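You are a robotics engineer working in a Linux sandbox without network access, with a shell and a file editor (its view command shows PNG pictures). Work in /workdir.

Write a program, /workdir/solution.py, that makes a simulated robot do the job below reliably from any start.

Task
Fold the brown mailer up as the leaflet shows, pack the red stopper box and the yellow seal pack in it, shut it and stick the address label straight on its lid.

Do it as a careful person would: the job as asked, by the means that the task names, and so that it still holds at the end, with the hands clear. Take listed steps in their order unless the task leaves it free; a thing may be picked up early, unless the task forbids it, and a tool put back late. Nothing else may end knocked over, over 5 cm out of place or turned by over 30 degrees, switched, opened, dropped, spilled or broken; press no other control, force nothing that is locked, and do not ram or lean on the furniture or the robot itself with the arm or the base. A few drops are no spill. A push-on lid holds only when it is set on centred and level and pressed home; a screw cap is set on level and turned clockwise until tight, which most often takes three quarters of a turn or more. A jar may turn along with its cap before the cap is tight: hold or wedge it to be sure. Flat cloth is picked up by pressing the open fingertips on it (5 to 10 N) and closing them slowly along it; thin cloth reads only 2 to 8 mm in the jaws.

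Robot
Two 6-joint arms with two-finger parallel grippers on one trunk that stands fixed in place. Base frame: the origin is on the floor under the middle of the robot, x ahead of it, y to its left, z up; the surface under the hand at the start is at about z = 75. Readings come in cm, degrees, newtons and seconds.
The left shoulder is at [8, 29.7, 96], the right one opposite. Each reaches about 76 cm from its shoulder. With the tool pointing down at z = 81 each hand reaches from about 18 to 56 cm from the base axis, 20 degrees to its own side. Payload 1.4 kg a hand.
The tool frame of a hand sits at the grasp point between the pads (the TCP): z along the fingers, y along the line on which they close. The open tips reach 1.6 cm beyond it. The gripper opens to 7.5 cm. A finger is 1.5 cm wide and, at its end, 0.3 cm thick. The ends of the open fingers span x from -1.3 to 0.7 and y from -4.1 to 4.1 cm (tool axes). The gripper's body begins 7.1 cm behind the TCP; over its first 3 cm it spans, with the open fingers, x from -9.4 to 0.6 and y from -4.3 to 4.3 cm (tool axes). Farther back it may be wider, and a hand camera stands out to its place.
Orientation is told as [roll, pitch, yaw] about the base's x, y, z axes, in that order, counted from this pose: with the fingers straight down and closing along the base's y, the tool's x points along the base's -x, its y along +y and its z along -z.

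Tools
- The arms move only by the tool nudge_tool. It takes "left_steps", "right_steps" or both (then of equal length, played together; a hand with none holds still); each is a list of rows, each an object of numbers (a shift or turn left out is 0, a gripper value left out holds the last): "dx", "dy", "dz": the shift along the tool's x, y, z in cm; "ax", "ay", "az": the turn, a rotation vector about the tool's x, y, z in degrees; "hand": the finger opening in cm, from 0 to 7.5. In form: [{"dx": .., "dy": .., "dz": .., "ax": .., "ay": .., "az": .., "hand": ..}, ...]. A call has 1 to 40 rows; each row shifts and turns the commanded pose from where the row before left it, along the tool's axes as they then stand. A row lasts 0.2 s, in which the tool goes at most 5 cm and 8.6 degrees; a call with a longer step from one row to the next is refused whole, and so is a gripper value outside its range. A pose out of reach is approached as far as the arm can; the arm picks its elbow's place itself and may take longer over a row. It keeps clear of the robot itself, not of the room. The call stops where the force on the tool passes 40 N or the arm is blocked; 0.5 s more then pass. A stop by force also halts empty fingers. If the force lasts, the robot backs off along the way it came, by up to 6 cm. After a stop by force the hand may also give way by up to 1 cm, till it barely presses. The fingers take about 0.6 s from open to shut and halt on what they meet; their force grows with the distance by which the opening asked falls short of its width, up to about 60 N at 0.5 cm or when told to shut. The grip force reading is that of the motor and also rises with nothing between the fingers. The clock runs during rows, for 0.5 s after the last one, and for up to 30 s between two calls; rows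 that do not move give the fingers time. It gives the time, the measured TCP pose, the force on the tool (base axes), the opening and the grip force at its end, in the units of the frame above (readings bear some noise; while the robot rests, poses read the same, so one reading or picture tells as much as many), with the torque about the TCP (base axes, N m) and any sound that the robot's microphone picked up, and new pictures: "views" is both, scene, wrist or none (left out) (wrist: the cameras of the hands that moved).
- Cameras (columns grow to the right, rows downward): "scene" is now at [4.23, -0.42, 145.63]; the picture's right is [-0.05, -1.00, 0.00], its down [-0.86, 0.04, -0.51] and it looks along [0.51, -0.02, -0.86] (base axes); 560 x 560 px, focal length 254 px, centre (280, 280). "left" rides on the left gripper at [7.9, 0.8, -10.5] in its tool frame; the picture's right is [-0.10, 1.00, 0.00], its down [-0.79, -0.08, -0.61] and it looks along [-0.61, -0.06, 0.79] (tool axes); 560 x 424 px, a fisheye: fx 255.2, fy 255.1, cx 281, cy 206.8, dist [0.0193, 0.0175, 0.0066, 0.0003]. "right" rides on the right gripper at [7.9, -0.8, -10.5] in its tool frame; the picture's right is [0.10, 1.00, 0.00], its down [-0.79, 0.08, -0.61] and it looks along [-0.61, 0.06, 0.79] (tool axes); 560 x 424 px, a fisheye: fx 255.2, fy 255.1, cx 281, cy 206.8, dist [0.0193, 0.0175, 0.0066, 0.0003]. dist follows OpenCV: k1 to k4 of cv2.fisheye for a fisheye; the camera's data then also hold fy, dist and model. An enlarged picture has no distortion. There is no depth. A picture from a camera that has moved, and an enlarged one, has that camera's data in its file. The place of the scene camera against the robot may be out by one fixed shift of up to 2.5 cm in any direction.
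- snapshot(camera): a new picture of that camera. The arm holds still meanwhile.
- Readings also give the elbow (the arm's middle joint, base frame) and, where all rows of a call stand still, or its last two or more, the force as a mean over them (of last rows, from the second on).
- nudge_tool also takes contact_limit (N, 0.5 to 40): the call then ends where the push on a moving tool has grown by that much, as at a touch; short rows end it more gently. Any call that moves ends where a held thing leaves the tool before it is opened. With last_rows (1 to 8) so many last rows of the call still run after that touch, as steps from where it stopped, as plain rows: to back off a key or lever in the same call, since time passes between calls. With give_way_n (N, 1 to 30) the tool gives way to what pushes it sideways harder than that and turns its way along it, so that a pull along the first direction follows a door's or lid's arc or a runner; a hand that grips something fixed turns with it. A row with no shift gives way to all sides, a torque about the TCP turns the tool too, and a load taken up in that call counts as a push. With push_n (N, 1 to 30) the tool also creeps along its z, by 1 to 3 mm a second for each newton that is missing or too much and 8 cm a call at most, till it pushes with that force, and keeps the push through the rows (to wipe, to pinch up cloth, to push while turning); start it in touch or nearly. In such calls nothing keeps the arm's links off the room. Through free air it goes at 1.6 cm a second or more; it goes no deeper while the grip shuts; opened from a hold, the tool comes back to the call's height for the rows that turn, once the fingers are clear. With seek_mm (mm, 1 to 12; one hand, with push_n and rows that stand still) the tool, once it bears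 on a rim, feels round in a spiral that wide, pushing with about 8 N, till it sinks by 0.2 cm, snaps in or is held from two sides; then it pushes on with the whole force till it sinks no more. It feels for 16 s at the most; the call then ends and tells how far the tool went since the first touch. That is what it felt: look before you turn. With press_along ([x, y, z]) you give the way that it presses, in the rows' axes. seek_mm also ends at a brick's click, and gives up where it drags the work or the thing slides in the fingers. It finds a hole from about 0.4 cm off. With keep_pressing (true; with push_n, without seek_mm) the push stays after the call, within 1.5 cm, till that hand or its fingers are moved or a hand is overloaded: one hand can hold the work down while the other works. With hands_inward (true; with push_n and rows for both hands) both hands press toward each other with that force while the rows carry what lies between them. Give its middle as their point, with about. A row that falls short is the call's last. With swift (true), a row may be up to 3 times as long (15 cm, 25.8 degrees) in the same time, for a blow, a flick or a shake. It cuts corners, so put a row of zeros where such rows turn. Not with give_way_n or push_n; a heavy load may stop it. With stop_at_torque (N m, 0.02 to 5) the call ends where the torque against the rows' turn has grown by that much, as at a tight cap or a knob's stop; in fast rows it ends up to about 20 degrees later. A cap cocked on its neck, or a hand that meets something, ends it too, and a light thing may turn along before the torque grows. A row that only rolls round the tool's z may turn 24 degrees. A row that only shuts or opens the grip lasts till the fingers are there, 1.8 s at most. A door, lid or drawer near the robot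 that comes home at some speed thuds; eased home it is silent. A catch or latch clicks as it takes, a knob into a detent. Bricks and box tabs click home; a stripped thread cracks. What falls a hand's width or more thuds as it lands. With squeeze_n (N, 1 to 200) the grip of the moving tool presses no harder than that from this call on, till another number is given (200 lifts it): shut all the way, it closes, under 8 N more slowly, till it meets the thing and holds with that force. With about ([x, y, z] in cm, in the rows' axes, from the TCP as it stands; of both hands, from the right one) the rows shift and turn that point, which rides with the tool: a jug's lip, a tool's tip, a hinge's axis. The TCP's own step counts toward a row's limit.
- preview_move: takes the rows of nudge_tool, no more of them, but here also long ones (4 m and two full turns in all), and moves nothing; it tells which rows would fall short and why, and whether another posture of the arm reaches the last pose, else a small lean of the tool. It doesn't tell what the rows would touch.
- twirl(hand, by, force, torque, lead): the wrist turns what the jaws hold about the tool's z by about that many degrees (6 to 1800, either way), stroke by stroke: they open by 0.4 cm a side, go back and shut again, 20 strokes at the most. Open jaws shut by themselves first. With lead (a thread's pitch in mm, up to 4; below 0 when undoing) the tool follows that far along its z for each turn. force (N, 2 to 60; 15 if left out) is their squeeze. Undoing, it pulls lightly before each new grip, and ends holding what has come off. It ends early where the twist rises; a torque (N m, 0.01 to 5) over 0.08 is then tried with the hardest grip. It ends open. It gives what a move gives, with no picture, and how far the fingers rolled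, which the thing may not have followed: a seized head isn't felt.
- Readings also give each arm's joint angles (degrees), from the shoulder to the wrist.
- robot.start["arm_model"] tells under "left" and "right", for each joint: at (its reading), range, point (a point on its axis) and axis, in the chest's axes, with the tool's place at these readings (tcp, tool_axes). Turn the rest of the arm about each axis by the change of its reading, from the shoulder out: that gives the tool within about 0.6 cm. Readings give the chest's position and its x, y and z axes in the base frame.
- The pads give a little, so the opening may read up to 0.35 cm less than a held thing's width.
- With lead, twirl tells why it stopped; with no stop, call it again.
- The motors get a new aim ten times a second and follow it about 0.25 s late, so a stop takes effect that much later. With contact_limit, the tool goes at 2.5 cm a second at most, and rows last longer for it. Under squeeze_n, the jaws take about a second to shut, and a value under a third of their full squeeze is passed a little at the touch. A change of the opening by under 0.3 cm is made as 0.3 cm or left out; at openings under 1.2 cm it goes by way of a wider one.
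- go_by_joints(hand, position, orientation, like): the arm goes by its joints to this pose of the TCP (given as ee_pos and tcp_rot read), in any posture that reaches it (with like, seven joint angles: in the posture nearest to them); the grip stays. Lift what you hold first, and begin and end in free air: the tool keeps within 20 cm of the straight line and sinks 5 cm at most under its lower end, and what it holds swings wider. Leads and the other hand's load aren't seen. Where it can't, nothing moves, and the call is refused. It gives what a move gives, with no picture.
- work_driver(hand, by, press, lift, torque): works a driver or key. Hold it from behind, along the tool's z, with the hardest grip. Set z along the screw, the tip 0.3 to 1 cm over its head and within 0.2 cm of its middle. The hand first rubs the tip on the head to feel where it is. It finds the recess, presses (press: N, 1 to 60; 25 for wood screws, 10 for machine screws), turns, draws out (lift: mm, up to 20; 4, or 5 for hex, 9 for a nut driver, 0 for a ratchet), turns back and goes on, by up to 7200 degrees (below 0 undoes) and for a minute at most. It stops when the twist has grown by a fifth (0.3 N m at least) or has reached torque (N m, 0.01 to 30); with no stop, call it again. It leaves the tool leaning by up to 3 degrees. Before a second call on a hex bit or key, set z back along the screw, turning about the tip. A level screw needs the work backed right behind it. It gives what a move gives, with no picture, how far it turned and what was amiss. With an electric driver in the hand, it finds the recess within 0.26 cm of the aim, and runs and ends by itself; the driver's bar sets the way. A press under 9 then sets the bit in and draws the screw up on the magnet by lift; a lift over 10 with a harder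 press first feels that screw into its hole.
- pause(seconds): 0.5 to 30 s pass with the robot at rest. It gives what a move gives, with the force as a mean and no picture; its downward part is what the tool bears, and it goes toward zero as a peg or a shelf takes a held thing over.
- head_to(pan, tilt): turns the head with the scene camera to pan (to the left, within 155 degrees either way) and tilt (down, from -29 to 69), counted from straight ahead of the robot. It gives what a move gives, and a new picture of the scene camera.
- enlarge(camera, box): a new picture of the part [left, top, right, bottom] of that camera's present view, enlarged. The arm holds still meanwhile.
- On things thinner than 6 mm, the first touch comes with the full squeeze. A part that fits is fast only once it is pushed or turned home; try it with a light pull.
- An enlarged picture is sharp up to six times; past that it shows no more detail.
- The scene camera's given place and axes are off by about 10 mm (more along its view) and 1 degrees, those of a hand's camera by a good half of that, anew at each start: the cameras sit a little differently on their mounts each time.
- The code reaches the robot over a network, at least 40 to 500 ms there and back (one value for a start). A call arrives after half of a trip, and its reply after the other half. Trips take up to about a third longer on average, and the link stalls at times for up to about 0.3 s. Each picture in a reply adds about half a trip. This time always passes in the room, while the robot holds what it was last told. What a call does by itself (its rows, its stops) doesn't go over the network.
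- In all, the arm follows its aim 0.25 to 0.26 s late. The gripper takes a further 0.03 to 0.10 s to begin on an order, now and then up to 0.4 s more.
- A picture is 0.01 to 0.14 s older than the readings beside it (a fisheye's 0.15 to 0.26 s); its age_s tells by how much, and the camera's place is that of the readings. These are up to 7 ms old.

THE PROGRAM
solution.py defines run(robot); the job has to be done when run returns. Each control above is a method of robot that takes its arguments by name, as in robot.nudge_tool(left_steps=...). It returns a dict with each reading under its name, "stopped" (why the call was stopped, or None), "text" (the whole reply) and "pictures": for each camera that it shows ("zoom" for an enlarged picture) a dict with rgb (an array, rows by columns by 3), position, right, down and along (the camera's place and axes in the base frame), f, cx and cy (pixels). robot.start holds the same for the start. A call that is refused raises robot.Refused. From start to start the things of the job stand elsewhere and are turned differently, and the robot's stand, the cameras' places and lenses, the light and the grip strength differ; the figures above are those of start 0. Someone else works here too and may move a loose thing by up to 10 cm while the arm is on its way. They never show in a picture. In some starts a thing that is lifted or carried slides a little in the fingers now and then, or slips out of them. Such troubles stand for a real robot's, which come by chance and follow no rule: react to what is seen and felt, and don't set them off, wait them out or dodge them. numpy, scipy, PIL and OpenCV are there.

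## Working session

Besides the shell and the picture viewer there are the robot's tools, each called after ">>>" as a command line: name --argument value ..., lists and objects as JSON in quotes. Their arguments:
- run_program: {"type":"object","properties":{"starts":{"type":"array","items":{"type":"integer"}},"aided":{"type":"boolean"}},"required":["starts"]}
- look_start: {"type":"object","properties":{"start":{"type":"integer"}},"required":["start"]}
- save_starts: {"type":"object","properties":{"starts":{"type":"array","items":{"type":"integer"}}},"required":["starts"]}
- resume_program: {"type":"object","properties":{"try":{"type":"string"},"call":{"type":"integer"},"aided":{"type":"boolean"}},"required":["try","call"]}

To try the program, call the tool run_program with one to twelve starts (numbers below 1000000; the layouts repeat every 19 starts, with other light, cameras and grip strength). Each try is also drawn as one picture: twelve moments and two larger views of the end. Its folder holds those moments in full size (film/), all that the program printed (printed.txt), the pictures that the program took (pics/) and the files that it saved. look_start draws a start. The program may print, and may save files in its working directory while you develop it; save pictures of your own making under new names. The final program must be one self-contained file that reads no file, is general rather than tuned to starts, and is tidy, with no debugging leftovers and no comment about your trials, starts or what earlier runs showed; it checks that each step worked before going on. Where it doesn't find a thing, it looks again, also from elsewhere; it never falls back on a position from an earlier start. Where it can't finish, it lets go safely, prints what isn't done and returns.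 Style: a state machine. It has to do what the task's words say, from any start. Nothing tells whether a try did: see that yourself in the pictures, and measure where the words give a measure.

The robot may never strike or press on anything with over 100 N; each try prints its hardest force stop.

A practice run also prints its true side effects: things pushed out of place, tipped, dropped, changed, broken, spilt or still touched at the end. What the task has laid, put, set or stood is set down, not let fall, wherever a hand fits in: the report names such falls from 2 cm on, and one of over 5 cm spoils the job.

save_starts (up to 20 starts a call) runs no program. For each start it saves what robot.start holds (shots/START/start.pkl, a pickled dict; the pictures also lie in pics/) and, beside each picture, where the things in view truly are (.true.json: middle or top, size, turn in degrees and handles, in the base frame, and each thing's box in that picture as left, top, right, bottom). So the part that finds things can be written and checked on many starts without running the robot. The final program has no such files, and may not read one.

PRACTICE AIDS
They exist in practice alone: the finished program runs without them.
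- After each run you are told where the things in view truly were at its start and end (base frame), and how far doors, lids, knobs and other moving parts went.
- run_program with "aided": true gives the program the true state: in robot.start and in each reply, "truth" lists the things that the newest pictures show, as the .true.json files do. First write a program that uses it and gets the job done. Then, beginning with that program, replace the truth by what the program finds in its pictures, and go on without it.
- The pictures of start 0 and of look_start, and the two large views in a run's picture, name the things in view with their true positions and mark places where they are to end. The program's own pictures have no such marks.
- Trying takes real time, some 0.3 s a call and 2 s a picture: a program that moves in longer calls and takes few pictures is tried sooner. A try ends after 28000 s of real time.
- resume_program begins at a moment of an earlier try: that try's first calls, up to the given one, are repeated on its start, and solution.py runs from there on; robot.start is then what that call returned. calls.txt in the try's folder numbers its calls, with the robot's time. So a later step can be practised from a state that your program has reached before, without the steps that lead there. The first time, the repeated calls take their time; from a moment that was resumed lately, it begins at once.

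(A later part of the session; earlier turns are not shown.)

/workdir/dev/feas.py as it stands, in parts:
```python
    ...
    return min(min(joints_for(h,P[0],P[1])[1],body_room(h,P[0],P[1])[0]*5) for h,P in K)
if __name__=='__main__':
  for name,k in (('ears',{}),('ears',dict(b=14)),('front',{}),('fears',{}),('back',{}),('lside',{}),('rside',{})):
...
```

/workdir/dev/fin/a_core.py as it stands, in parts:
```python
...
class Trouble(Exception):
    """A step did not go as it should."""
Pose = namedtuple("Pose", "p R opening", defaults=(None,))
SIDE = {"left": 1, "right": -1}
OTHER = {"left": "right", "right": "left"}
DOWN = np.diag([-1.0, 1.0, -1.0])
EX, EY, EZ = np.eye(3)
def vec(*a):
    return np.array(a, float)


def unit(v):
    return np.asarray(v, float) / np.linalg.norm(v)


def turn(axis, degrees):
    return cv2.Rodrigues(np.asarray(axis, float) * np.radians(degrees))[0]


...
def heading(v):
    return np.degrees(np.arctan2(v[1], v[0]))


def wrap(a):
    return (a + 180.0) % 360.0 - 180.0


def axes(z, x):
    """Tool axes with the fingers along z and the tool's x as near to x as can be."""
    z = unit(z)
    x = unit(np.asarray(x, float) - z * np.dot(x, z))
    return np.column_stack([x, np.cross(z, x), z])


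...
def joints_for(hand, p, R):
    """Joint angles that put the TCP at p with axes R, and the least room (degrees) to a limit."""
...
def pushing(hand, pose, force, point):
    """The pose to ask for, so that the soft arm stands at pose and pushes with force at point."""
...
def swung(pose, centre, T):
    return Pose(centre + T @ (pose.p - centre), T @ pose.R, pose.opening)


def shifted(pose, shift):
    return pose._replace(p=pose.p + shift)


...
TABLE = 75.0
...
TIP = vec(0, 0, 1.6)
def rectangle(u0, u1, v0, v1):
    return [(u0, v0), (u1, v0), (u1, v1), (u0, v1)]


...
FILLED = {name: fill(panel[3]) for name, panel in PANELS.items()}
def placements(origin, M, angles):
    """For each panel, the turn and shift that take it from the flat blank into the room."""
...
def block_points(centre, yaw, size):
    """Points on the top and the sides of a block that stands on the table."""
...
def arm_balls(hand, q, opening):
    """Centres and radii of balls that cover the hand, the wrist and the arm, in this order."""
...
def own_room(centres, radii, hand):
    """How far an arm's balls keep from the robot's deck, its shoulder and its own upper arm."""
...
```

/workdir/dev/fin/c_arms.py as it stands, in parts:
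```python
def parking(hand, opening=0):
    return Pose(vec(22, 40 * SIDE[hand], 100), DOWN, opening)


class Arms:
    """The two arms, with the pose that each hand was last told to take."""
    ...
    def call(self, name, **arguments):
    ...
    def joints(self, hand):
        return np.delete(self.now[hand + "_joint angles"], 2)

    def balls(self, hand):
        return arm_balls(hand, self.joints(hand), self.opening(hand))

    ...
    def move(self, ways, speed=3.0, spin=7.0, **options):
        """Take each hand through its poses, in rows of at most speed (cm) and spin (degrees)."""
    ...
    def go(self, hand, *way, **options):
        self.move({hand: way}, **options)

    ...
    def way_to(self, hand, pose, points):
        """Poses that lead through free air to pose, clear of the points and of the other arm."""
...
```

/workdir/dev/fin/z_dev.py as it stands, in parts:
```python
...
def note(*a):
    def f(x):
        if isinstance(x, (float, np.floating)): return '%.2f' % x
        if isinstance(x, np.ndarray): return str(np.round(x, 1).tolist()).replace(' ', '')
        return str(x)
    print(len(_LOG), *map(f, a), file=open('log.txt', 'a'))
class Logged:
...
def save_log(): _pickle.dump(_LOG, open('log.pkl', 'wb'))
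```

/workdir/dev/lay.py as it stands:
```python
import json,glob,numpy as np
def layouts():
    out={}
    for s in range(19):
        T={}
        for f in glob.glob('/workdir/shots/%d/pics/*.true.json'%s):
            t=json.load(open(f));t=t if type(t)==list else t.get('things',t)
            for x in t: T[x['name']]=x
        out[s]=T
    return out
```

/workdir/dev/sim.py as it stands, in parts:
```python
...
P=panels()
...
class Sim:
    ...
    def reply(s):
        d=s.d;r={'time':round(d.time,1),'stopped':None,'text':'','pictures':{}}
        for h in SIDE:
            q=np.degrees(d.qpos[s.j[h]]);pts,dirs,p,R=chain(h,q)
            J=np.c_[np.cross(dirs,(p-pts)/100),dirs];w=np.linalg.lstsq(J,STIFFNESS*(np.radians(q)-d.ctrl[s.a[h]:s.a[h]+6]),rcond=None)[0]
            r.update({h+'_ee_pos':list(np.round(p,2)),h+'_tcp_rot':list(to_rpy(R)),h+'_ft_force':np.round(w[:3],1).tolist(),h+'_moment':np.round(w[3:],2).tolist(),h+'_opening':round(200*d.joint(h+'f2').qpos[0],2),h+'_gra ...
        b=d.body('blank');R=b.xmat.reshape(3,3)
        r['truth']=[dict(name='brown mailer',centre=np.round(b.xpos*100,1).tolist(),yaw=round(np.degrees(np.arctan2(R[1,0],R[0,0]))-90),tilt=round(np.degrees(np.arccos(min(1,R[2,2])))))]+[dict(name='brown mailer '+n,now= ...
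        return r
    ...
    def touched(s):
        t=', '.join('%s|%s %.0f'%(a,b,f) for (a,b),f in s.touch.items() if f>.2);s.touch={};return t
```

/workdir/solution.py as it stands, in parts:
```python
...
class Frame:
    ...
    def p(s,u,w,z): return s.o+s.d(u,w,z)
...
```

```bash
cd /workdir/dev/fin; cat > d_plan.py <<'E'
class Side:
    """The mailer's axes as one hand sees them: u toward the lid, w toward that hand's side, and z up."""

    def __init__(self, hand, origin, M):
        self.hand, self.sign, self.origin, self.M = hand, SIDE[hand], origin, M

    @classmethod
    def of(cls, hand, place):
        return cls(hand, vec(place[0], place[1], TABLE), turn(EZ, place[2]))

    def along(self, u, w, z):
        return self.M @ vec(u, self.sign * w, z)

    def at(self, u, w, z):
        return self.origin + self.along(u, w, z)

    def local(self, p):
        return (p - self.origin) @ self.M * vec(1, self.sign, 1)

    def tool(self, yaw=0, out=0, back=0, swing=0):
        """Tool axes: turned by yaw, with the hand leaning out to its side and back toward the robot."""
        s = self.sign
        return self.M @ turn(EX, -s * out) @ turn(EY, -back) @ turn(EX, -s * swing) @ turn(EZ, -s * yaw) @ DOWN

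    def finger(self, which, opening):
        """A fingertip in tool axes: -1 is the inner or near finger, 1 the outer or far one, 0 the middle."""
        return TIP + vec(0, self.sign * which * opening / 2, 0)

    def tip(self, spot, lean, opening=0, finger=0, force=None):
        """The pose that has a fingertip at spot and, if a force is given, pushes there with it."""
        point, R = self.at(*spot), self.tool(*lean)
        pose = Pose(point - R @ self.finger(finger, opening), R, opening)
        return pose if force is None else pushing(self.hand, pose, self.along(*force), point)


def put(points, place):
    """Points given in the mailer's axes, in the room."""
    return points @ turn(EZ, place[2]).T + vec(place[0], place[1], TABLE)


def carried(pose, start, goal):
    """The pose of a hand that holds the mailer, once that has gone from one place to another."""
    return shifted(swung(pose, vec(*start[:2], 0), turn(EZ, goal[2] - start[2])), vec(*(goal - start)[:2], 0))


def between(start, goal):
    count = max(np.linalg.norm((goal - start)[:2]) / 2.5, abs(goal[2] - start[2]) / 6)
    return np.linspace(start, goal, int(count) + 2)


def card_points(angles):
    """Points all over the mailer, in its own axes."""
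    placed = placements(np.zeros(3), np.eye(3), angles)
    return np.vstack([FILLED[name] @ R.T + t for name, (R, t) in placed.items()])


def within_reach(hand, pose, joints=4):
    q, room = joints_for(hand, pose.p, pose.R)
    return room > joints and own_room(*arm_balls(hand, q, pose.opening), hand) > 1


def pose_balls(hand, pose):
    return arm_balls(hand, joints_for(hand, pose.p, pose.R)[0], pose.opening)


def gap(a, b):
    """The least distance between two sets of balls."""
    return (cdist(a[0], b[0]) - a[1][:, None] - b[1]).min()


class Room:
    """The table's outline, and points on the things that must stay where they are."""

    def __init__(self, outline, fixed):
        self.outline, self.fixed, self.tree = np.float32(outline), fixed, cKDTree(fixed)

    def inside(self, p):
        """How far a point lies within the table's edge."""
        return cv2.pointPolygonTest(self.outline, (float(p[0]), float(p[1])), True)

    def clearance(self, centres, radii=0.0):
        return (self.tree.query(centres, distance_upper_bound=10)[0] - radii).min()

    def takes(self, card, place, margin=2.0):
        """Whether the mailer lies firmly on the table there, clear of the other things."""
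        return self.inside(put(vec(3, 0, 0), place)) > 6 and self.clearance(put(card, place)) > margin

    def admits(self, hand, pose, margin=1.0, joints=4):
        return within_reach(hand, pose, joints) and self.clearance(*pose_balls(hand, pose)) > margin


FLAT = card_points({})[::3]
LOW_CORNER = vec(0.6, 0, 1.6)
NOTCHES = {"wing": (13.75, 11.2, 0.3, 0.95), "back": (6.9, 15.6, 0.7, 0.7),
           "front": (-6.9, 15.6, -0.7, 0.7), "tuck": (25.3, 8.7, 0.57, 0.82)}
FACING = (("wing", "wing"), ("back", "front"), ("wing", "front"), ("tuck", "front"))
PEG_PAIRS = list(dict.fromkeys(((a, s), (b, -s)) for pair in FACING for a, b in (pair, pair[::-1]) for s in (1, -1)))


def peg_spot(peg, place, out=0.0):
    """Where a fingertip stands in a notch of the flat blank's outline, or that far out of it."""
    (u, v, du, dv), s = NOTCHES[peg[0]], peg[1]
    return put(vec(u + du * out, s * (v + dv * out), 0), place)


def peg_pose(hand, spot):
    """The shut hand with its tip on spot, leaning away from its shoulder no more than its reach needs."""
    away = spot - vec(6, 30 * SIDE[hand], spot[2])
    lean = np.interp(np.linalg.norm(away), (22, 30, 44, 70), (-10, 0, 0, 57))
    R = turn(EZ, heading(away)) @ turn(EY, -lean) @ DOWN
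    return Pose(spot - R @ LOW_CORNER, R, 0)


def pegs_fit(room, pair, place, out=0.0):
    poses = {}
    for hand, peg in zip(SIDE, pair):
        spot = peg_spot(peg, place, out)
        poses[hand] = peg_pose(hand, spot)
        if room.inside(spot) < 2 or poses[hand].R[2, 2] > -0.72 or not room.admits(hand, poses[hand], 1.5, 7):
            return False
    return gap(*(pose_balls(*item) for item in poses.items())) > 3.5 and room.takes(FLAT, place, 1.2 if out else 2)


def shoves(room, start, goal):
    """Strokes (a pair of notches and a place) that bring the flat blank from start to goal."""
    def reached(place, pair, target):
        """How far toward target one stroke gets."""
        last = None
        if pegs_fit(room, pair, place, 2.5):
            for step in between(place, target)[1:]:
                if not pegs_fit(room, pair, step):
                    break
                last = step
        return last

    def finish(place):
        return next(([(pair, goal)] for pair in PEG_PAIRS if np.array_equal(reached(place, pair, goal), goal)), None)

    chance, tree, found = np.random.default_rng(0), [(start, [])], finish(start)
    for attempt in range(1500):
        if found and (len(found) < 3 or attempt > 600):
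            break
        place, strokes = min((tree[i] for i in chance.integers(len(tree), size=2)),
                             key=lambda node: abs(node[0][2] - goal[2]) + 35 * len(node[1]))
        pair = PEG_PAIRS[chance.integers(len(PEG_PAIRS))]
        target = vec(chance.uniform(28, 48), chance.uniform(-10, 16), chance.uniform(place[2], goal[2]) + chance.normal(0, 15))
        end = reached(place, pair, target)
        if end is not None and (not found or len(strokes) + 2 < len(found)):
            tree.append((end, strokes + [(pair, end)]))
            last = finish(end)
            found = tree[-1][1] + last if last else found
    if not found:
        raise Trouble("found no way to square up the blank")
    return found
E
cd ..; cat > build.py <<'E'
# build.py FILE ... [-o OUT] : concatenate; with --final strip the notes
import sys,re
def source(files,final=False):
    s='\n\n'.join(open('/workdir/dev/'+f).read() for f in files)
    if final: s=re.sub(r'(?m)^\s*note\(.*\n','',s)
    return s
if __name__=='__main__':
    s=source([a for a in sys.argv[1:] if a[0]!='-'],'--final' in sys.argv);compile(s,'s','exec');open('/workdir/solution.py','w').write(s);print(len(s.split('\n')),'lines')
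E
python - <<'E'
from build import source
import time
from lay import layouts
exec(source(['fin/a_core.py','fin/d_plan.py']))
EDGE={0:20,1:25,2:24,3:19,4:24,5:16,6:17,7:19,8:27,9:19,10:17,11:27,12:20,13:15,14:21,15:17,16:30,17:31.5,18:17}
for s,T in layouts().items():
    m,l=T['brown mailer'],T['address label'];F=block_points(vec(*l['centre'])+turn(EZ,l['yaw']+90)@EX*4.2,l['yaw'],(12,12,7.5))
    room=Room(rectangle(EDGE[s],90,-70,50),F);a=vec(*m['centre'][:2],wrap(m['yaw']+90));t=time.time()
    try: print(s,np.round(a),[(''.join(p[0][0]+'+-'[p[1]<0] for p in pair),np.round(g).astype(int).tolist()) for pair,g in shoves(room,a,vec(36,3,0))],round(time.time()-t,1))
    except Trouble as e: print(s,np.round(a),e,round(time.time()-t,1))
E
```

```text
0 [ 40.   8. -18.] [('w+w-', [36, 3, 0])] 0.0
1 [43. 10. 32.] [('b+f-', [36, 3, 0])] 0.0
2 [ 41.   3. -19.] [('w+w-', [36, 3, 0])] 0.0
3 [  44.    2. -112.] [('f+b-', [36, 3, 0])] 0.1
4 [43.  5. -7.] [('w+f-', [34, 5, -1]), ('w+w-', [36, 3, 0])] 0.1
5 [ 26.  -8. -18.] [('w+w-', [36, 3, 0])] 0.0
6 [38.  3.  5.] [('w+w-', [36, 3, 0])] 0.0
7 [ 36.  -0. -20.] [('w+w-', [36, 3, 0])] 0.1
8 [43. -6. 47.] [('w+w-', [36, 3, 0])] 0.1
9 [36. -0.  5.] [('w+w-', [36, 3, 0])] 0.0
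10 [ 37. -10.   8.] [('w+w-', [36, 3, 0])] 0.0
11 [33. 12. -6.] [('w+w-', [36, 3, 0])] 0.0
12 [  44.   -5. -129.] [('f-b+', [39, 6, -82]), ('w+w-', [36, 3, 0])] 3.7
13 [26. -0.  6.] [('w+w-', [36, 3, 0])] 0.0
14 [30. -0. -7.] [('w+w-', [36, 3, 0])] 0.0
15 [39. 17. 29.] [('b+f-', [36, 3, 0])] 0.0
16 [43. -3.  0.] [('w+w-', [36, 3, 0])] 0.0
17 [41. -3.  9.] [('w+w-', [36, 3, 0])] 0.0
18 [42. -7. 11.] [('w+w-', [36, 3, 0])] 0.0
```

```bash
cd /workdir/dev; cat > s1.py <<'E'
def zoom(A,c,p,size):
    d=np.array(p)-c['position'];u=c['cx']+c['f']*(d@c['right'])/(d@c['along']);v=c['cy']+c['f']*(d@c['down'])/(d@c['along']);k=size/2*c['f']/(d@c['along'])
    return A.call('enlarge',camera='scene',box=[int(u-k),int(v-k),int(u-k)+int(2*k),int(v-k)+int(2*k)])
def place_of(A):
    m=[t for t in A.now['truth'] if t['name']=='brown mailer'][0];return vec(*m['centre'][:2],wrap(m['yaw']+90))
def stroke(A,pair,start,goal,points):
    def pegs(place,out=0,height=0,squeeze=0,down=0,drag=None):
        spots={h:peg_spot(peg,place,out)+EZ*height for h,peg in zip(SIDE,pair)};P={}
        for (h,spot),peg in zip(spots.items(),pair):
            F=squeeze*unit(spots[OTHER[h]]-spot)-down*EZ
            if drag is not None: F=F+1.5*unit(peg_spot(peg,drag)-spot+1e-6)
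            P[h]=pushing(h,peg_pose(h,spot),F,spot)
        return P
    def both(*L,**k): A.move({h:[P[h] for P in L] for h in SIDE},**k)
    for h in SIDE: A.go(h,*A.way_to(h,pegs(start,2.5,5)[h],points))
    both(pegs(start,2.5,1.3),speed=2);both(pegs(start,2.5,0,0,4),pegs(start,0,0,4,4),speed=.6);note('engaged',*[A.point(h,LOW_CORNER)-peg_spot(p,start) for h,p in zip(SIDE,pair)])
    S=between(start,goal);both(*[pegs(a,0,0,4,4,2*a-b) for a,b in zip(S[1:],S)],speed=1.5,spin=5);note('arrived',*[A.point(h,LOW_CORNER)-peg_spot(p,goal) for h,p in zip(SIDE,pair)])
    both(pegs(goal,1,0,0,1),pegs(goal,1.5,2),pegs(goal,1.5,7),speed=1.5)
def run(robot):
    robot=Logged(robot);A=Arms(robot)
    try:
        floor=np.array([(x,y,83.) for x in range(20,80,3) for y in range(-60,60,3)])
        for h in SIDE: A.go(h,*A.way_to(h,parking(h),floor))
        cam=A.call('head_to',pan=0,tilt=62)['pictures']['scene'];T={t['name']:t for t in A.now['truth']};P=place_of(A)
        for n in ('red stopper box','yellow seal pack','address label'):
            if n in T: zoom(A,cam,T[n]['centre'],24)
        l=T['address label'];F=block_points(vec(*l['centre'])+turn(EZ,l['yaw']+90)@EX*4.2,l['yaw'],(12,12,7.5));room=Room(rectangle({0:20,1:25,3:19,4:24,5:16,8:27,10:17,12:20,13:15,15:17,17:31.5,18:17}[min(LAY,key=lambda k:np.abs(LAY[k]-P).sum())],90,-70,50),F)
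        mid=put(vec(8,0,0),P);zoom(A,cam,mid,68);pts=np.vstack([F,put(FLAT,P)])
        spots=put(np.array([(u,v,0) for u in np.arange(-9,29,1.) for v in np.arange(-21,22,1.) if (abs(u)<=2.5) or (abs(v)<=5 and -9<u<27) or (abs(v)<=11 and abs(u)<=9)]),P)
        for rnd,(want,touch) in enumerate((((36,22),0),((50,3),1))):
            S={}
            for h,s in SIDE.items():
                for spot in sorted(spots,key=lambda q:np.linalg.norm(q[:2]-(want[0],P[1]+s*want[1]))):
                    R=turn(EX,-s*35)@turn(EY,-10)@DOWN;pose=Pose(spot+EZ*1.8-R@TIP,R,0)
                    if room.admits(h,pose,2,10) and all(gap(pose_balls(h,pose),pose_balls(k,q))>4 and np.linalg.norm(q.p-pose.p)>9 for k,q in S.items()): S[h]=pose;break
            for h in S: A.go(h,*A.way_to(h,S[h],pts))
            zoom(A,cam,mid,68)
            if touch:
                A.move({h:[pushing(h,shifted(S[h],-EZ*1.5),-4*EZ,S[h].p)] for h in S},speed=.5);zoom(A,cam,mid,68);A.move({h:[shifted(S[h],EZ*3)] for h in S})
        for pair,goal in shoves(room,P,vec(36,3,0)):
            note('stroke',pair,P,goal);stroke(A,pair,P,goal,np.vstack([F,put(FLAT,P)]));zoom(A,cam,put(vec(8,0,0),goal),68);P=place_of(A)
    except Trouble as e: note('TROUBLE',e)
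    finally: save_log()
E
python - <<'E'
from build import source
from lay import layouts
L=layouts();w=lambda a:(a+180)%360-180
s=source(['fin/a_core.py','fin/c_arms.py','fin/d_plan.py','fin/z_dev.py','s1.py'])+'\nLAY={%s}\n'%','.join('%d:vec(%g,%g,%g)'%(k,*L[k]['brown mailer']['centre'][:2],w(L[k]['brown mailer']['yaw']+90)) for k in (0,1,3,4,5,8,10,12,13,15,17,18))
open('../solution.py','w').write(s)
E
cat > /tmp/t_s1.py <<'E'
import sys,os;sys.path.insert(0,'/workdir/dev');os.chdir('/tmp')
import sim,numpy as np
from lay import layouts
G={};exec(open('/workdir/solution.py').read(),G)
for k in map(int,sys.argv[1:]):
    T=layouts()[k];m=T['brown mailer'];S=sim.Sim(c=m['centre'][:2],yaw=m['yaw']+90,mu=.5,mut=.5);S.shot=lambda *a,**k:None;r0=S.reply
    def reply():
        r=r0();r['truth'].append(T['address label'])
        for h in sim.SIDE: r[h+'_joint angles']=np.insert(np.degrees(S.d.qpos[S.j[h]]),2,0)
        return r
    S.reply=reply;S.start=reply();open('log.txt','w');G['run'](S);print(k,''.join(l for l in open('log.txt') if '   . ' not in l),S.touched())
E
python /tmp/t_s1.py 0 12 3
```

```text
0 4   T M [40.1,8.4,75.1] -18 0; addres [45.8,-37.6,82.5] 24.0 0
8 route left 4 0
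9 route right 4 0
14 stroke (('wing', 1), ('wing', -1)) [40.1,8.4,-18.0] [36.0,3.0,0.0]
18 engaged [-0.2,0.3,0.0] [-0.3,0.2,-0.0]
19 arrived [0.4,-2.1,0.2] [-0.5,1.4,0.0]
21   T M [37.8,6.0,75.1] -8 0
 back_wall|right fingera 5, back_wall|left fingera 9, left fingera|table 9, right fingera|table 13, right fingera|right_lid_wing 5, left fingera|left_lid_wing 6, left fingera|left_back_ear 3, right fingera|right_back_ear 3
12 25   T M [43.9,-4.7,75.1] -129 0; addres [50.8,-35.2,82.5] 9.0 0
29 route left 4 0
30 route right 4 0
35 stroke (('front', -1), ('back', 1)) [43.9,-4.7,-129.0] [39.2,5.5,-82.1]
39 engaged [0.3,0.6,0.0] [-0.3,-1.0,-0.0]
40 arrived [3.7,-2.3,-0.0] [-2.1,-0.3,0.2]
42   T M [42.7,-5.1,75.1] -110 0
42 stroke (('wing', 1), ('wing', -1)) [42.7,-5.1,-110.0] [36.0,3.0,0.0]
42 route left 4 2.50
43 route right 3 4.20
44   !! right hand out of reach ([18.8, -29.5, 159.9], [-171.0, -5.0, 36.0, 283.0, 83.0, -172.0])
44 TROUBLE a pose was out of reach
 blank|left fingera 5, blank|right fingera 20, right fingera|table 12, left fingera|table 26, left fingera|right_front_ear 6, left_outer_wall|right fingera 17, left_back_ear|right fingera 5, left fingera|right_outer_wall 5, front_wall|right fingera 10, left fingera|right_inner_wall 1, !ARMS|b1-cam 11, !ARMS|link-cam 17
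3 48   T M [44.3,1.6,75.1] -112 0; addres [55.5,-36.0,82.5] -22.0 0
52 route left 4 0
53 route right 4 0
58 stroke (('front', 1), ('back', -1)) [44.3,1.6,-112.0] [36.0,3.0,0.0]
62 engaged [0.5,0.8,-0.1] [0.1,-0.5,0.0]
63 arrived [3.0,-2.5,-0.0] [-1.5,2.1,0.3]
65   T M [49.1,-0.5,75.1] -82 0
 blank|left fingera 5, blank|right fingera 5, left fingera|table 28, right fingera|table 17, right fingera|right_outer_wall 5, left fingera|left_front_ear 11, right fingera|right_back_ear 6, front_wall|left fingera 13, back_wall|right fingera 8
```

```bash
cd /workdir/dev; cat > /tmp/t_peg.py <<'E'
import sys,os;sys.path.insert(0,'/workdir/dev');os.chdir('/tmp')
import sim,numpy as np
from build import source
from lay import layouts
exec(source(['fin/a_core.py','fin/c_arms.py','fin/d_plan.py']));note=lambda *a:None
O=dict(sq=4,down=4,drag=1.5,mu=.5,v=0,fb=0,speed=1.5);O.update({a.split('=')[0]:eval(a.split('=')[1]) for a in sys.argv[2:]})
def stroke(A,S,pair,start,goal):
    def pegs(place,out=0,height=0,squeeze=0,down=0,drag=None):
        spots={h:peg_spot(peg,place,out)+EZ*height for h,peg in zip(SIDE,pair)};P={}
        for (h,spot),peg in zip(spots.items(),pair):
            F=squeeze*unit(spots[OTHER[h]]-spot)-down*EZ
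            if drag is not None: F=F+O['drag']*unit(peg_spot(peg,drag)-spot+1e-6)
            P[h]=pushing(h,peg_pose(h,spot),F,spot)
        return P
    def both(*L,**k): A.move({h:[P[h] for P in L] for h in SIDE},**k)
    def show(a):
        t=A.now['truth'][0];P=vec(*t['centre'][:2],t['yaw']+90)
        print(np.round(a,1),'->',P,*[str(np.round(A.point(h,LOW_CORNER)-peg_spot(p,P),1))+str(A.now[h+'_ft_force']) for h,p in zip(SIDE,pair)])
    for h,P in pegs(start,2.5,1.3).items(): S.put(h,P.p,P.R,0);A.aim[h]=P
    sq,dn=O['sq'],O['down'];both(pegs(start,2.5,0,0,dn),pegs(start,0,0,sq,dn),speed=.6)
    if O['v']: show(start)
    Q=between(start,goal)
    if O['v']:
        for a,b in zip(Q[1:],Q): both(pegs(a,0,0,sq,dn,2*a-b),speed=O['speed'],spin=5);show(a)
    else: both(*[pegs(a,0,0,sq,dn,2*a-b) for a,b in zip(Q[1:],Q)],speed=O['speed'],spin=5);show(goal)
room=Room(rectangle(20,90,-70,50),np.zeros((1,3)))
for k in eval(sys.argv[1]):
    m=layouts()[k]['brown mailer'];S=sim.Sim(c=m['centre'][:2],yaw=m['yaw']+90,mu=O['mu'],mut=O['mu']);a=vec(*m['centre'][:2],wrap(m['yaw']+90))
    pair,goal=shoves(room,a,vec(36,3,0))[0];print(k,pair,end=' ');stroke(Arms(S),S,pair,a,goal)
E
python /tmp/t_peg.py "(0,3)" v=1; for o in "sq=2 down=7 drag=3" "sq=1 down=5 drag=2.5" "sq=3 down=10 drag=4.5"; do echo $o; python /tmp/t_peg.py "(0,1,3,5,8)" $o; done
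```

```text
0 (('wing', 1), ('wing', -1)) [ 40.1   8.4 -18. ] -> [ 40.2   8.6 -17. ] [-0.1 -0.2  0. ][0.5, 4.7, 4.4] [-0.6 -0.2 -0. ][-2.5, -4.1, 4.0]
[ 39.1   7.  -13.5] -> [ 40.1   8.6 -17. ] [-1.1 -1.2  0. ][1.9, 3.6, 3.3] [-0.5 -0.1 -0. ][-2.5, -1.3, 3.8]
[38.   5.7 -9. ] -> [ 39.1   7.5 -13. ] [-1.  -1.3  0.1][2.1, 3.9, 3.4] [-0.5  0.  -0. ][-1.8, -0.9, 3.8]
[37.   4.4 -4.5] -> [38.1  6.2 -9. ] [-0.9 -1.3  0.1][2.1, 3.9, 3.5] [-0.6  0.3 -0. ][-1.0, -0.7, 3.8]
[36.  3.  0.] -> [37.8  5.8 -7. ] [-2.7 -3.1  0.2][1.8, 1.2, 4.1] [-0.8  0.2  0. ][-0.3, -0.7, 3.7]
3 (('front', 1), ('back', -1)) [  44.3    1.6 -112. ] -> [  44.7    1.7 -113. ] [ 0.1  1.  -0.1][6.8, 0.5, 3.4] [-0.2 -0.9  0. ][-5.9, -3.3, 4.2]
[  43.9    1.7 -106.1] -> [  44.3    1.8 -111. ] [-0.   1.   0.1][9.0, -3.5, 2.8] [-0.2 -0.8 -0. ][-2.8, 4.3, 3.7]
[  43.4    1.7 -100.2] -> [  44.5    1.3 -109. ] [-2.3  1.8  0.2][5.9, -3.4, 5.2] [-0.2 -0.8 -0. ][-2.6, 4.2, 3.4]
[ 43.    1.8 -94.3] -> [  44.8    0.8 -105. ] [-3.7  2.3  0.2][5.3, -3.6, 5.3] [-0.2 -0.5 -0. ][-2.3, 3.7, 3.3]
[ 42.6   1.9 -88.4] -> [  45.2    0.5 -102. ] [-5.2  3.1  0.2][4.4, -3.3, 5.3] [-0.2 -0.8 -0. ][-2.0, 3.2, 3.1]
[ 42.1   2.  -82.5] -> [ 45.7   0.2 -98. ] [-6.8  3.7  0.2][3.4, -2.8, 5.3] [-0.2 -0.5 -0. ][-1.6, 3.0, 2.8]
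[ 41.7   2.  -76.6] -> [ 46.3   0.1 -94. ] [-8.5  4.1  0.2][2.6, -2.4, 5.2] [-0.3 -0.4 -0. ][-1.4, 2.7, 2.5]
[ 41.2   2.1 -70.7] -> [ 46.8   0.2 -90. ] [-10.1   4.2   0.2][2.0, -2.0, 5.1] [-0.3 -0.4 -0. ][-1.2, 2.5, 2.3]
[ 40.8   2.2 -64.8] -> [ 47.4   0.3 -86. ] [-11.7   4.3   0.2][1.9, -1.8, 4.9] [-0.4 -0.4 -0. ][-1.1, 2.1, 2.0]
[ 40.4   2.3 -58.9] -> [ 47.8   0.2 -83. ] [-13.6   4.9   0.2][1.7, -1.5, 4.8] [-0.3 -0.2  0.1][-2.8, 1.0, 2.4]
[ 39.9   2.3 -53.1] -> [ 48.5  -0.1 -82. ] [-15.9   5.9   0. ][2.0, -1.5, 3.9] [ 0.1 -0.6  0.2][-3.3, -0.2, 3.1]
[ 39.5   2.4 -47.2] -> [ 49.1  -0.3 -81. ] [-18.    6.6   0. ][5.5, -2.5, 3.8] [ 0.3 -0.7  0.2][-3.8, -0.1, 3.4]
[ 39.1   2.5 -41.3] -> [ 49.5  -0.5 -81. ] [-20.2   7.5   0. ][5.2, -2.1, 3.6] [ 0.8 -1.   0.2][-3.9, -0.2, 3.7]
[ 38.6   2.6 -35.4] -> [ 49.5  -0.5 -81. ] [-21.9   8.1   0. ][5.0, -1.5, 3.5] [ 1.7 -1.4  0.2][-4.2, -0.3, 3.8]
[ 38.2   2.6 -29.5] -> [ 49.5  -0.5 -81. ] [-23.6   8.6   0. ][4.6, -0.6, 3.3] [ 2.5 -1.6  0.2][-4.5, -0.4, 4.1]
[ 37.7   2.7 -23.6] -> [ 49.5  -0.5 -81. ] [-25.4   8.8   0. ][3.8, -0.0, 3.2] [ 3.2 -1.7  0.2][-4.8, -0.6, 4.3]
[ 37.3   2.8 -17.7] -> [ 49.5  -0.5 -81. ] [-27.2   8.8  -0. ][2.7, 0.4, 3.0] [ 3.9 -1.7  0.3][-5.1, -0.9, 4.5]
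[ 36.9   2.9 -11.8] -> [ 49.5  -0.5 -81. ] [-28.9   8.6  -0. ][2.4, 0.7, 3.0] [ 4.6 -1.5  0.3][-5.2, -1.4, 4.7]
[36.4  2.9 -5.9] -> [ 49.5  -0.5 -81. ] [-30.4   8.    0. ][2.3, 0.9, 3.5] [ 5.4 -1.2  0.3][-5.2, -2.1, 4.8]
[36.  3.  0.] -> [ 49.5  -0.5 -81. ] [-31.8   7.3  -0. ][2.6, 1.0, 4.2] [ 6.3 -0.8  0.3][-5.3, -2.9, 4.9]
sq=2 down=7 drag=3
0 (('wing', 1), ('wing', -1)) [36.  3.  0.] -> [36.9  5.6 -6. ] [-0.8 -1.5  0.1][3.8, 2.4, 6.7] [-0.1 -1.2 -0. ][0.9, 0.6, 7.2]
1 (('back', 1), ('front', -1)) [36.  3.  0.] -> [37.   3.4  1. ] [-0.5  0.1 -0. ][-1.7, 7.0, 7.0] [-0.7 -0.3  0. ][3.7, -1.6, 7.0]
3 (('front', 1), ('back', -1)) [36.  3.  0.] -> [ 34.8   1.  -15. ] [-1.   0.1  0. ][4.1, 3.2, 7.8] [4.8 4.2 0.3][-6.4, -4.0, 8.0]
5 (('wing', 1), ('wing', -1)) [36.  3.  0.] -> [ 27.2  -6.8 -16. ] [ 6.5 12.5 -0. ][-0.6, -3.1, 6.4] [12.7 14.3  0.2][-1.6, -2.9, 7.0]
8 (('wing', 1), ('wing', -1)) [36.  3.  0.] -> [36.8  0.8  6. ] [-0.7  0.1 -0. ][-2.5, 3.6, 7.4] [-0.9  1.3  0.1][3.8, -1.4, 6.2]
sq=1 down=5 drag=2.5
0 (('wing', 1), ('wing', -1)) [36.  3.  0.] -> [36.6  5.4 -5. ] [-0.8 -1.3  0.2][3.0, 1.5, 5.1] [ 0.  -1.2 -0. ][0.8, 1.3, 5.2]
1 (('back', 1), ('front', -1)) [36.  3.  0.] -> [36.9  3.2  0. ] [-0.6  0.1  0. ][-1.5, 4.8, 5.0] [-0.7 -0.3  0. ][3.3, -0.7, 5.1]
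3 (('front', 1), ('back', -1)) [36.  3.  0.] -> [ 34.5   1.2 -13. ] [-0.8  0.2  0. ][3.5, 2.0, 5.9] [4.9 3.5 0.2][-5.6, -3.2, 5.9]
5 (('wing', 1), ('wing', -1)) [36.  3.  0.] -> [ 27.2  -6.9 -15. ] [ 6.7 13.3 -0. ][0.1, -2.3, 4.7] [12.7 13.8  0.2][-1.1, -2.1, 5.1]
8 (('wing', 1), ('wing', -1)) [36.  3.  0.] -> [36.7  1.2  3. ] [-0.5  0.5 -0. ][-1.4, 2.4, 5.1] [-0.7  1.4  0.1][3.0, -0.7, 4.7]
sq=3 down=10 drag=4.5
0 (('wing', 1), ('wing', -1)) [36.  3.  0.] -> [36.9  5.9 -8. ] [-0.9 -1.5  0.1][5.2, 3.5, 9.4] [ 0.1 -1.8 -0. ][1.6, -0.2, 10.7]
1 (('back', 1), ('front', -1)) [36.  3.  0.] -> [37.   3.5  1. ] [-0.3  0.1  0. ][-1.3, 9.4, 10.0] [-0.7 -0.3  0. ][4.6, -2.2, 10.0]
3 (('front', 1), ('back', -1)) [36.  3.  0.] -> [ 35.   1. -15.] [-0.8  0.1  0. ][5.3, 5.0, 10.7] [4.6 4.6 0.3][-7.1, -5.2, 10.8]
5 (('wing', 1), ('wing', -1)) [36.  3.  0.] -> [ 27.8  -6.2 -15. ] [ 6.1 10.9 -0. ][-1.6, -4.2, 9.1] [12.3 14.6  0.2][-2.6, -4.0, 9.0]
8 (('wing', 1), ('wing', -1)) [36.  3.  0.] -> [36.9  0.6  7. ] [-0.7  0.1 -0. ][-3.1, 6.0, 10.4] [-0.9  1.3  0.1][5.4, -2.3, 8.9]
```

```bash
cd /workdir/dev; python /tmp/t_peg.py "(3,)" v=1 sq=0 down=6 drag=2.5 | cut -c1-130; sed -i 's/^FACING = .*/FACING = (("back", "front"), ("tuck", "front"), ("wing", "front"), ("wing", "wing"))/' fin/d_plan.py; for o in "sq=0 down=6 drag=2.5" "sq=0 down=6 drag=2.5 mu=.75" "sq=0 down=6 drag=2.5 mu=.3"; do echo $o; python /tmp/t_peg.py "(0,3,5,8,10,12,13)" $o; done
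```

```text
3 (('front', 1), ('back', -1)) [  44.3    1.6 -112. ] -> [  44.3    1.6 -112. ] [ 1.1  1.2 -0.1][5.8, -0.4, 4.4] [-2.1 -0.9  0.1][
[  43.9    1.7 -106.1] -> [  43.8    1.7 -111. ] [ 0.3  1.6 -0.1][5.0, -4.1, 5.1] [-0.9 -1.4  0. ][-1.2, 4.3, 6.1]
[  43.4    1.7 -100.2] -> [  43.4    1.8 -105. ] [ 0.2  1.4 -0.1][5.3, -3.9, 4.9] [-0.6 -1.2  0. ][-1.6, 3.9, 6.1]
[ 43.    1.8 -94.3] -> [ 43.1   1.7 -99. ] [ 0.   1.6 -0.1][5.1, -3.4, 4.9] [-0.6 -1.1  0. ][-1.9, 3.7, 6.1]
[ 42.6   1.9 -88.4] -> [ 42.8   1.8 -93. ] [-0.2  1.6 -0. ][4.5, -2.7, 5.0] [-0.6 -1.2  0. ][-2.1, 3.6, 6.2]
[ 42.1   2.  -82.5] -> [ 42.5   2.  -87. ] [-0.4  1.4 -0. ][3.8, -2.1, 5.1] [-0.7 -1.4  0. ][-2.2, 3.5, 6.2]
[ 41.7   2.  -76.6] -> [ 42.1   2.2 -81. ] [-0.5  1.2 -0. ][3.0, -1.5, 5.2] [-0.6 -1.4  0. ][-2.3, 3.4, 6.2]
[ 41.2   2.1 -70.7] -> [ 41.7   2.5 -75. ] [-0.6  0.9 -0. ][2.9, -1.3, 5.3] [-0.6 -1.6  0. ][-2.5, 3.0, 6.2]
[ 40.8   2.2 -64.8] -> [ 41.2   2.6 -69. ] [-0.5  0.7 -0. ][3.3, -1.2, 5.4] [-0.4 -1.6  0. ][-2.9, 2.3, 6.3]
[ 40.4   2.3 -58.9] -> [ 40.7   2.8 -63. ] [-0.5  0.4 -0. ][3.4, -1.1, 5.5] [-0.2 -1.7  0. ][-3.7, 1.4, 6.3]
[ 39.9   2.3 -53.1] -> [ 40.2   2.9 -58. ] [-0.6  0.4 -0. ][3.6, -0.9, 5.7] [ 0.1 -1.8  0. ][-4.5, 0.8, 6.4]
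[ 39.5   2.4 -47.2] -> [ 39.7   3.  -52. ] [-0.5  0.3  0. ][6.4, -1.4, 5.8] [ 0.1 -1.7  0. ][-5.0, 0.2, 6.5]
[ 39.1   2.5 -41.3] -> [ 39.2   3.1 -46. ] [-0.6  0.2 -0. ][6.1, -0.8, 5.7] [ 0.2 -1.7  0. ][-5.3, -0.5, 6.5]
[ 38.6   2.6 -35.4] -> [ 38.7   3.2 -41. ] [-0.9  0.3 -0. ][5.5, 0.2, 5.8] [ 0.6 -1.7  0. ][-5.4, -1.0, 6.5]
[ 38.2   2.6 -29.5] -> [ 38.2   3.3 -35. ] [-0.9  0.2  0. ][4.9, 1.1, 5.8] [ 0.8 -1.6  0. ][-5.5, -1.5, 6.5]
[ 37.7   2.7 -23.6] -> [ 37.7   3.3 -28. ] [-0.7  0.2  0. ][4.3, 1.6, 5.8] [ 0.7 -1.3  0. ][-5.5, -2.0, 6.4]
[ 37.3   2.8 -17.7] -> [ 37.2   3.3 -22. ] [-0.8  0.1 -0. ][4.0, 1.9, 5.9] [ 0.9 -1.1  0. ][-5.4, -2.5, 6.4]
[ 36.9   2.9 -11.8] -> [ 36.8   3.3 -16. ] [-0.7  0.1  0. ][3.7, 2.4, 6.0] [ 0.9 -1.   0. ][-5.3, -3.0, 6.3]
[36.4  2.9 -5.9] -> [ 36.4   3.2 -10. ] [-0.7  0.1  0.1][3.3, 2.7, 6.4] [ 1.1 -0.8  0. ][-5.3, -3.8, 6.2]
[36.  3.  0.] -> [36.  3. -4.] [-0.8  0.2  0.1][3.4, 2.7, 6.7] [ 1.2 -0.5  0. ][-5.1, -4.6, 6.1]
sq=0 down=6 drag=2.5
0 (('back', 1), ('front', -1)) [36.  3.  0.] -> [37.1  3.3 -1. ] [-0.4  0.  -0. ][6.4, 0.8, 5.7] [-0.7 -0.3  0. ][-0.4, 3.1, 6.1]
3 (('front', 1), ('back', -1)) [36.  3.  0.] -> [35.9  3.1 -4. ] [-0.7  0.2  0.1][3.4, 2.8, 6.7] [ 1.4 -0.6  0. ][-5.1, -4.7, 6.1]
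5 (('front', 1), ('back', -1)) [36.  3.  0.] -> [ 28.8  -4.5 -20. ] [1.6 5.5 0.1][-1.8, -3.7, 6.9] [12.7  8.5  0.3][-5.6, -4.4, 7.1]
8 (('back', 1), ('front', -1)) [36.  3.  0.] -> [36.4  3.   2. ] [ 0.2  0.2 -0. ][-5.0, 0.1, 6.1] [-0.7 -0.3  0. ][3.1, -2.5, 6.2]
10 (('back', 1), ('front', -1)) [36.  3.  0.] -> [37.   2.7 -1. ] [-0.5  0.1 -0. ][1.4, -3.3, 5.7] [-0.8 -0.3  0. ][0.2, -4.2, 6.4]
12 (('wing', -1), ('wing', 1)) [  40.7   -1.2 -106.6] -> [  42.    -1.4 -109. ] [-1.3  0.4 -0. ][-1.2, 3.2, 6.4] [-0.2 -0.   0. ][-4.2, -4.4, 5.8]
13 (('wing', 1), ('wing', -1)) [36.  3.  0.] -> [28.7  0.5  5. ] [7.1 1.3 0.2][-5.4, -0.3, 7.3] [5.2 0.7 0.2][-5.2, -1.5, 7.8]
sq=0 down=6 drag=2.5 mu=.75
0 (('back', 1), ('front', -1)) [36.  3.  0.] -> [37.8  3.7 -4. ] [-0.6  0.1 -0. ][7.7, 1.3, 5.1] [-0.5 -0.3  0. ][-0.5, 4.4, 5.9]
3 (('front', 1), ('back', -1)) [36.  3.  0.] -> [ 33.9   1.8 -19. ] [-0.9  0.1  0. ][5.5, 3.1, 6.7] [5.1 1.5 0.4][-8.0, -4.2, 7.7]
5 (('front', 1), ('back', -1)) [36.  3.  0.] -> [ 28.2  -4.9 -20. ] [1.6 5.4 0.1][-2.8, -4.9, 6.7] [11.5  7.7  0.4][-7.1, -5.7, 7.7]
8 (('back', 1), ('front', -1)) [36.  3.  0.] -> [36.   2.7  5. ] [0.6 0.3 0. ][-6.0, 0.3, 6.4] [-0.6 -0.4  0. ][4.3, -4.0, 6.0]
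10 (('back', 1), ('front', -1)) [36.  3.  0.] -> [37.1  1.6 -2. ] [-0.6  0.6 -0. ][1.6, -4.6, 5.5] [-0.5 -0.3  0.1][0.6, -6.0, 6.5]
12 (('wing', -1), ('wing', 1)) [  40.7   -1.2 -106.6] -> [  42.8   -1.6 -118. ] [-2.   0.4  0.1][-2.6, 6.1, 7.3] [ 1.4 -0.4  0. ][-4.1, -6.3, 6.0]
13 (('wing', 1), ('wing', -1)) [36.  3.  0.] -> [28.7  0.6  5. ] [4.7 1.6 0.3][-7.7, -0.3, 8.3] [ 1.1 -1.7  0.3][-7.2, -2.8, 10.0]
sq=0 down=6 drag=2.5 mu=.3
0 (('back', 1), ('front', -1)) [36.  3.  0.] -> [36.5  2.9  0. ] [-0.6  0.2  0. ][4.9, 0.5, 6.0] [-0.5 -0.3  0. ][-0.3, 2.2, 6.2]
3 (('front', 1), ('back', -1)) [36.  3.  0.] -> [36.9  3.2  2. ] [-0.8  0.2  0.1][2.3, 1.4, 6.6] [-0.6 -0.3 -0. ][-4.0, -2.9, 5.7]
5 (('front', 1), ('back', -1)) [36.  3.  0.] -> [37.3  3.2  1. ] [-0.8  0.2  0.1][-1.2, -2.0, 6.8] [-0.6 -0.3 -0. ][-3.7, -3.6, 5.7]
8 (('back', 1), ('front', -1)) [36.  3.  0.] -> [36.9  3.3 -2. ] [-0.6  0.2  0. ][-3.9, -0.1, 5.8] [-0.5 -0.4  0. ][2.1, -1.3, 6.2]
10 (('back', 1), ('front', -1)) [36.  3.  0.] -> [36.8  3.4 -1. ] [-0.7  0.2  0. ][1.2, -2.1, 5.9] [-0.6 -0.4  0. ][0.0, -3.0, 6.2]
12 (('wing', -1), ('wing', 1)) [  40.7   -1.2 -106.6] -> [  41.5   -1.5 -104. ] [-0.8  0.3 -0. ][-0.3, 1.7, 5.6] [-0.9  0.3 -0. ][-3.5, -2.9, 5.7]
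13 (('wing', 1), ('wing', -1)) [36.  3.  0.] -> [37.5  2.9  0. ] [-0.8  0.2 -0. ][-1.8, -0.2, 5.6] [-0.7  0.1 -0. ][-1.3, -0.1, 5.3]
```

```bash
cd /workdir/dev; python /tmp/t_peg.py "(13,5)" v=1 sq=0 down=6 drag=2.5 | cut -c1-150;python /tmp/t_peg.py "(13,5)" v=0 sq=0 down=6 drag=0 | cut -c1-150; python /tmp/t_peg.py "(13,5)" v=0 sq=0 down=3 drag=0 | cut -c1-150; python /tmp/t_peg.py "(13,5)" v=0 sq=0 down=6 drag=2.5 speed=.5| cut -c1-150
```

```text
13 (('wing', 1), ('wing', -1)) [26.3 -0.2  6. ] -> [26.3 -0.2  6. ] [0.4 2.1 0. ][-0.9, 4.9, 6.1] [ 0.9 -2.1  0. ][0.3, -4.6, 5.9]
[28.2  0.4  4.8] -> [26.8 -0.1  6. ] [0.4 2.  0.1][-6.9, 3.2, 6.8] [ 0.9 -2.   0.1][-6.2, -5.4, 6.5]
[30.2  1.1  3.6] -> [28.5  0.4  5. ] [0.4 2.  0.3][-7.8, 3.0, 7.4] [ 1.  -1.5  0.3][-7.2, -5.2, 6.9]
[32.1  1.7  2.4] -> [29.2  0.6  6. ] [3.1 1.  0.3][-7.3, 2.0, 7.1] [ 1.7 -1.1  0.2][-5.4, -3.2, 7.1]
[34.1  2.4  1.2] -> [29.2  0.6  6. ] [5.3 0.8 0.2][-8.0, 1.3, 6.9] [ 2.7 -0.5  0.2][-4.1, -1.5, 7.7]
[36.  3.  0.] -> [29.2  0.6  6. ] [6.6 1.  0.2][-5.0, -0.5, 7.5] [4.5 0.2 0.2][-4.3, -1.1, 7.9]
5 (('front', 1), ('back', -1)) [ 26.   -8.1 -18. ] -> [ 26.   -8.1 -18. ] [-0.7  1.8  0.1][-1.3, 4.5, 6.5] [ 1.7 -1.5  0.1][2.0, -4.3, 8.1]
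[ 27.7  -6.2 -15. ] -> [ 26.7  -6.5 -17. ] [-0.5  1.   0.1][-2.1, -2.1, 6.3] [ 1.5 -0.9  0.2][-3.7, -5.4, 7.5]
[ 29.3  -4.4 -12. ] -> [ 27.8  -5.2 -17. ] [-0.7  0.9  0.1][-2.1, -2.9, 6.4] [2.6 0.1 0.3][-4.0, -4.3, 8.2]
[31.  -2.6 -9. ] -> [ 28.3  -4.8 -18. ] [-0.5  1.6  0.1][-2.3, -3.3, 6.6] [4.8 2.1 0.3][-4.7, -3.9, 8.0]
[32.7 -0.7 -6. ] -> [ 28.5  -4.7 -18. ] [0.5 2.8 0.1][-2.0, -3.5, 6.8] [7.2 4.2 0.3][-5.0, -4.0, 7.7]
[34.3  1.2 -3. ] -> [ 28.8  -4.4 -19. ] [0.9 4.  0.1][-1.9, -3.7, 6.9] [9.8 6.1 0.3][-5.2, -4.1, 7.4]
[36.  3.  0.] -> [ 29.1  -4.1 -19. ] [1.6 5.1 0.1][-1.8, -3.7, 6.9] [12.1  8.   0.3][-5.6, -4.4, 7.1]
13 (('wing', 1), ('wing', -1)) [36.  3.  0.] -> [29.6  1.2  4. ] [3.2 1.4 0.3][-5.2, 0.1, 8.3] [ 0.8 -1.9  0.1][-4.9, -2.5, 9.4]
5 (('front', 1), ('back', -1)) [36.  3.  0.] -> [ 28.3  -5.  -20. ] [1.5 5.  0.1][-1.7, -3.6, 6.6] [10.8  7.4  0.4][-5.9, -4.5, 7.7]
13 (('wing', 1), ('wing', -1)) [36.  3.  0.] -> [28.7  0.6  5. ] [6.2 1.  0.2][-3.7, -0.5, 4.7] [4.4 0.7 0.2][-2.9, -0.3, 5.3]
5 (('front', 1), ('back', -1)) [36.  3.  0.] -> [ 28.   -5.5 -20. ] [2.2 6.2 0.1][-0.7, -2.4, 3.8] [12.5  8.8  0.3][-4.7, -3.5, 4.5]
13 (('wing', 1), ('wing', -1)) [36.  3.  0.] -> [29.9  0.9  5. ] [5.8 1.  0.2][-5.0, -0.5, 7.4] [4.1 0.1 0.2][-4.4, -1.5, 7.8]
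5 (('front', 1), ('back', -1)) [36.  3.  0.] -> [ 31.3  -1.8 -15. ] [0.4 3.  0.1][-2.0, -3.8, 6.8] [8.7 5.6 0.3][-5.4, -4.4, 7.1]
```

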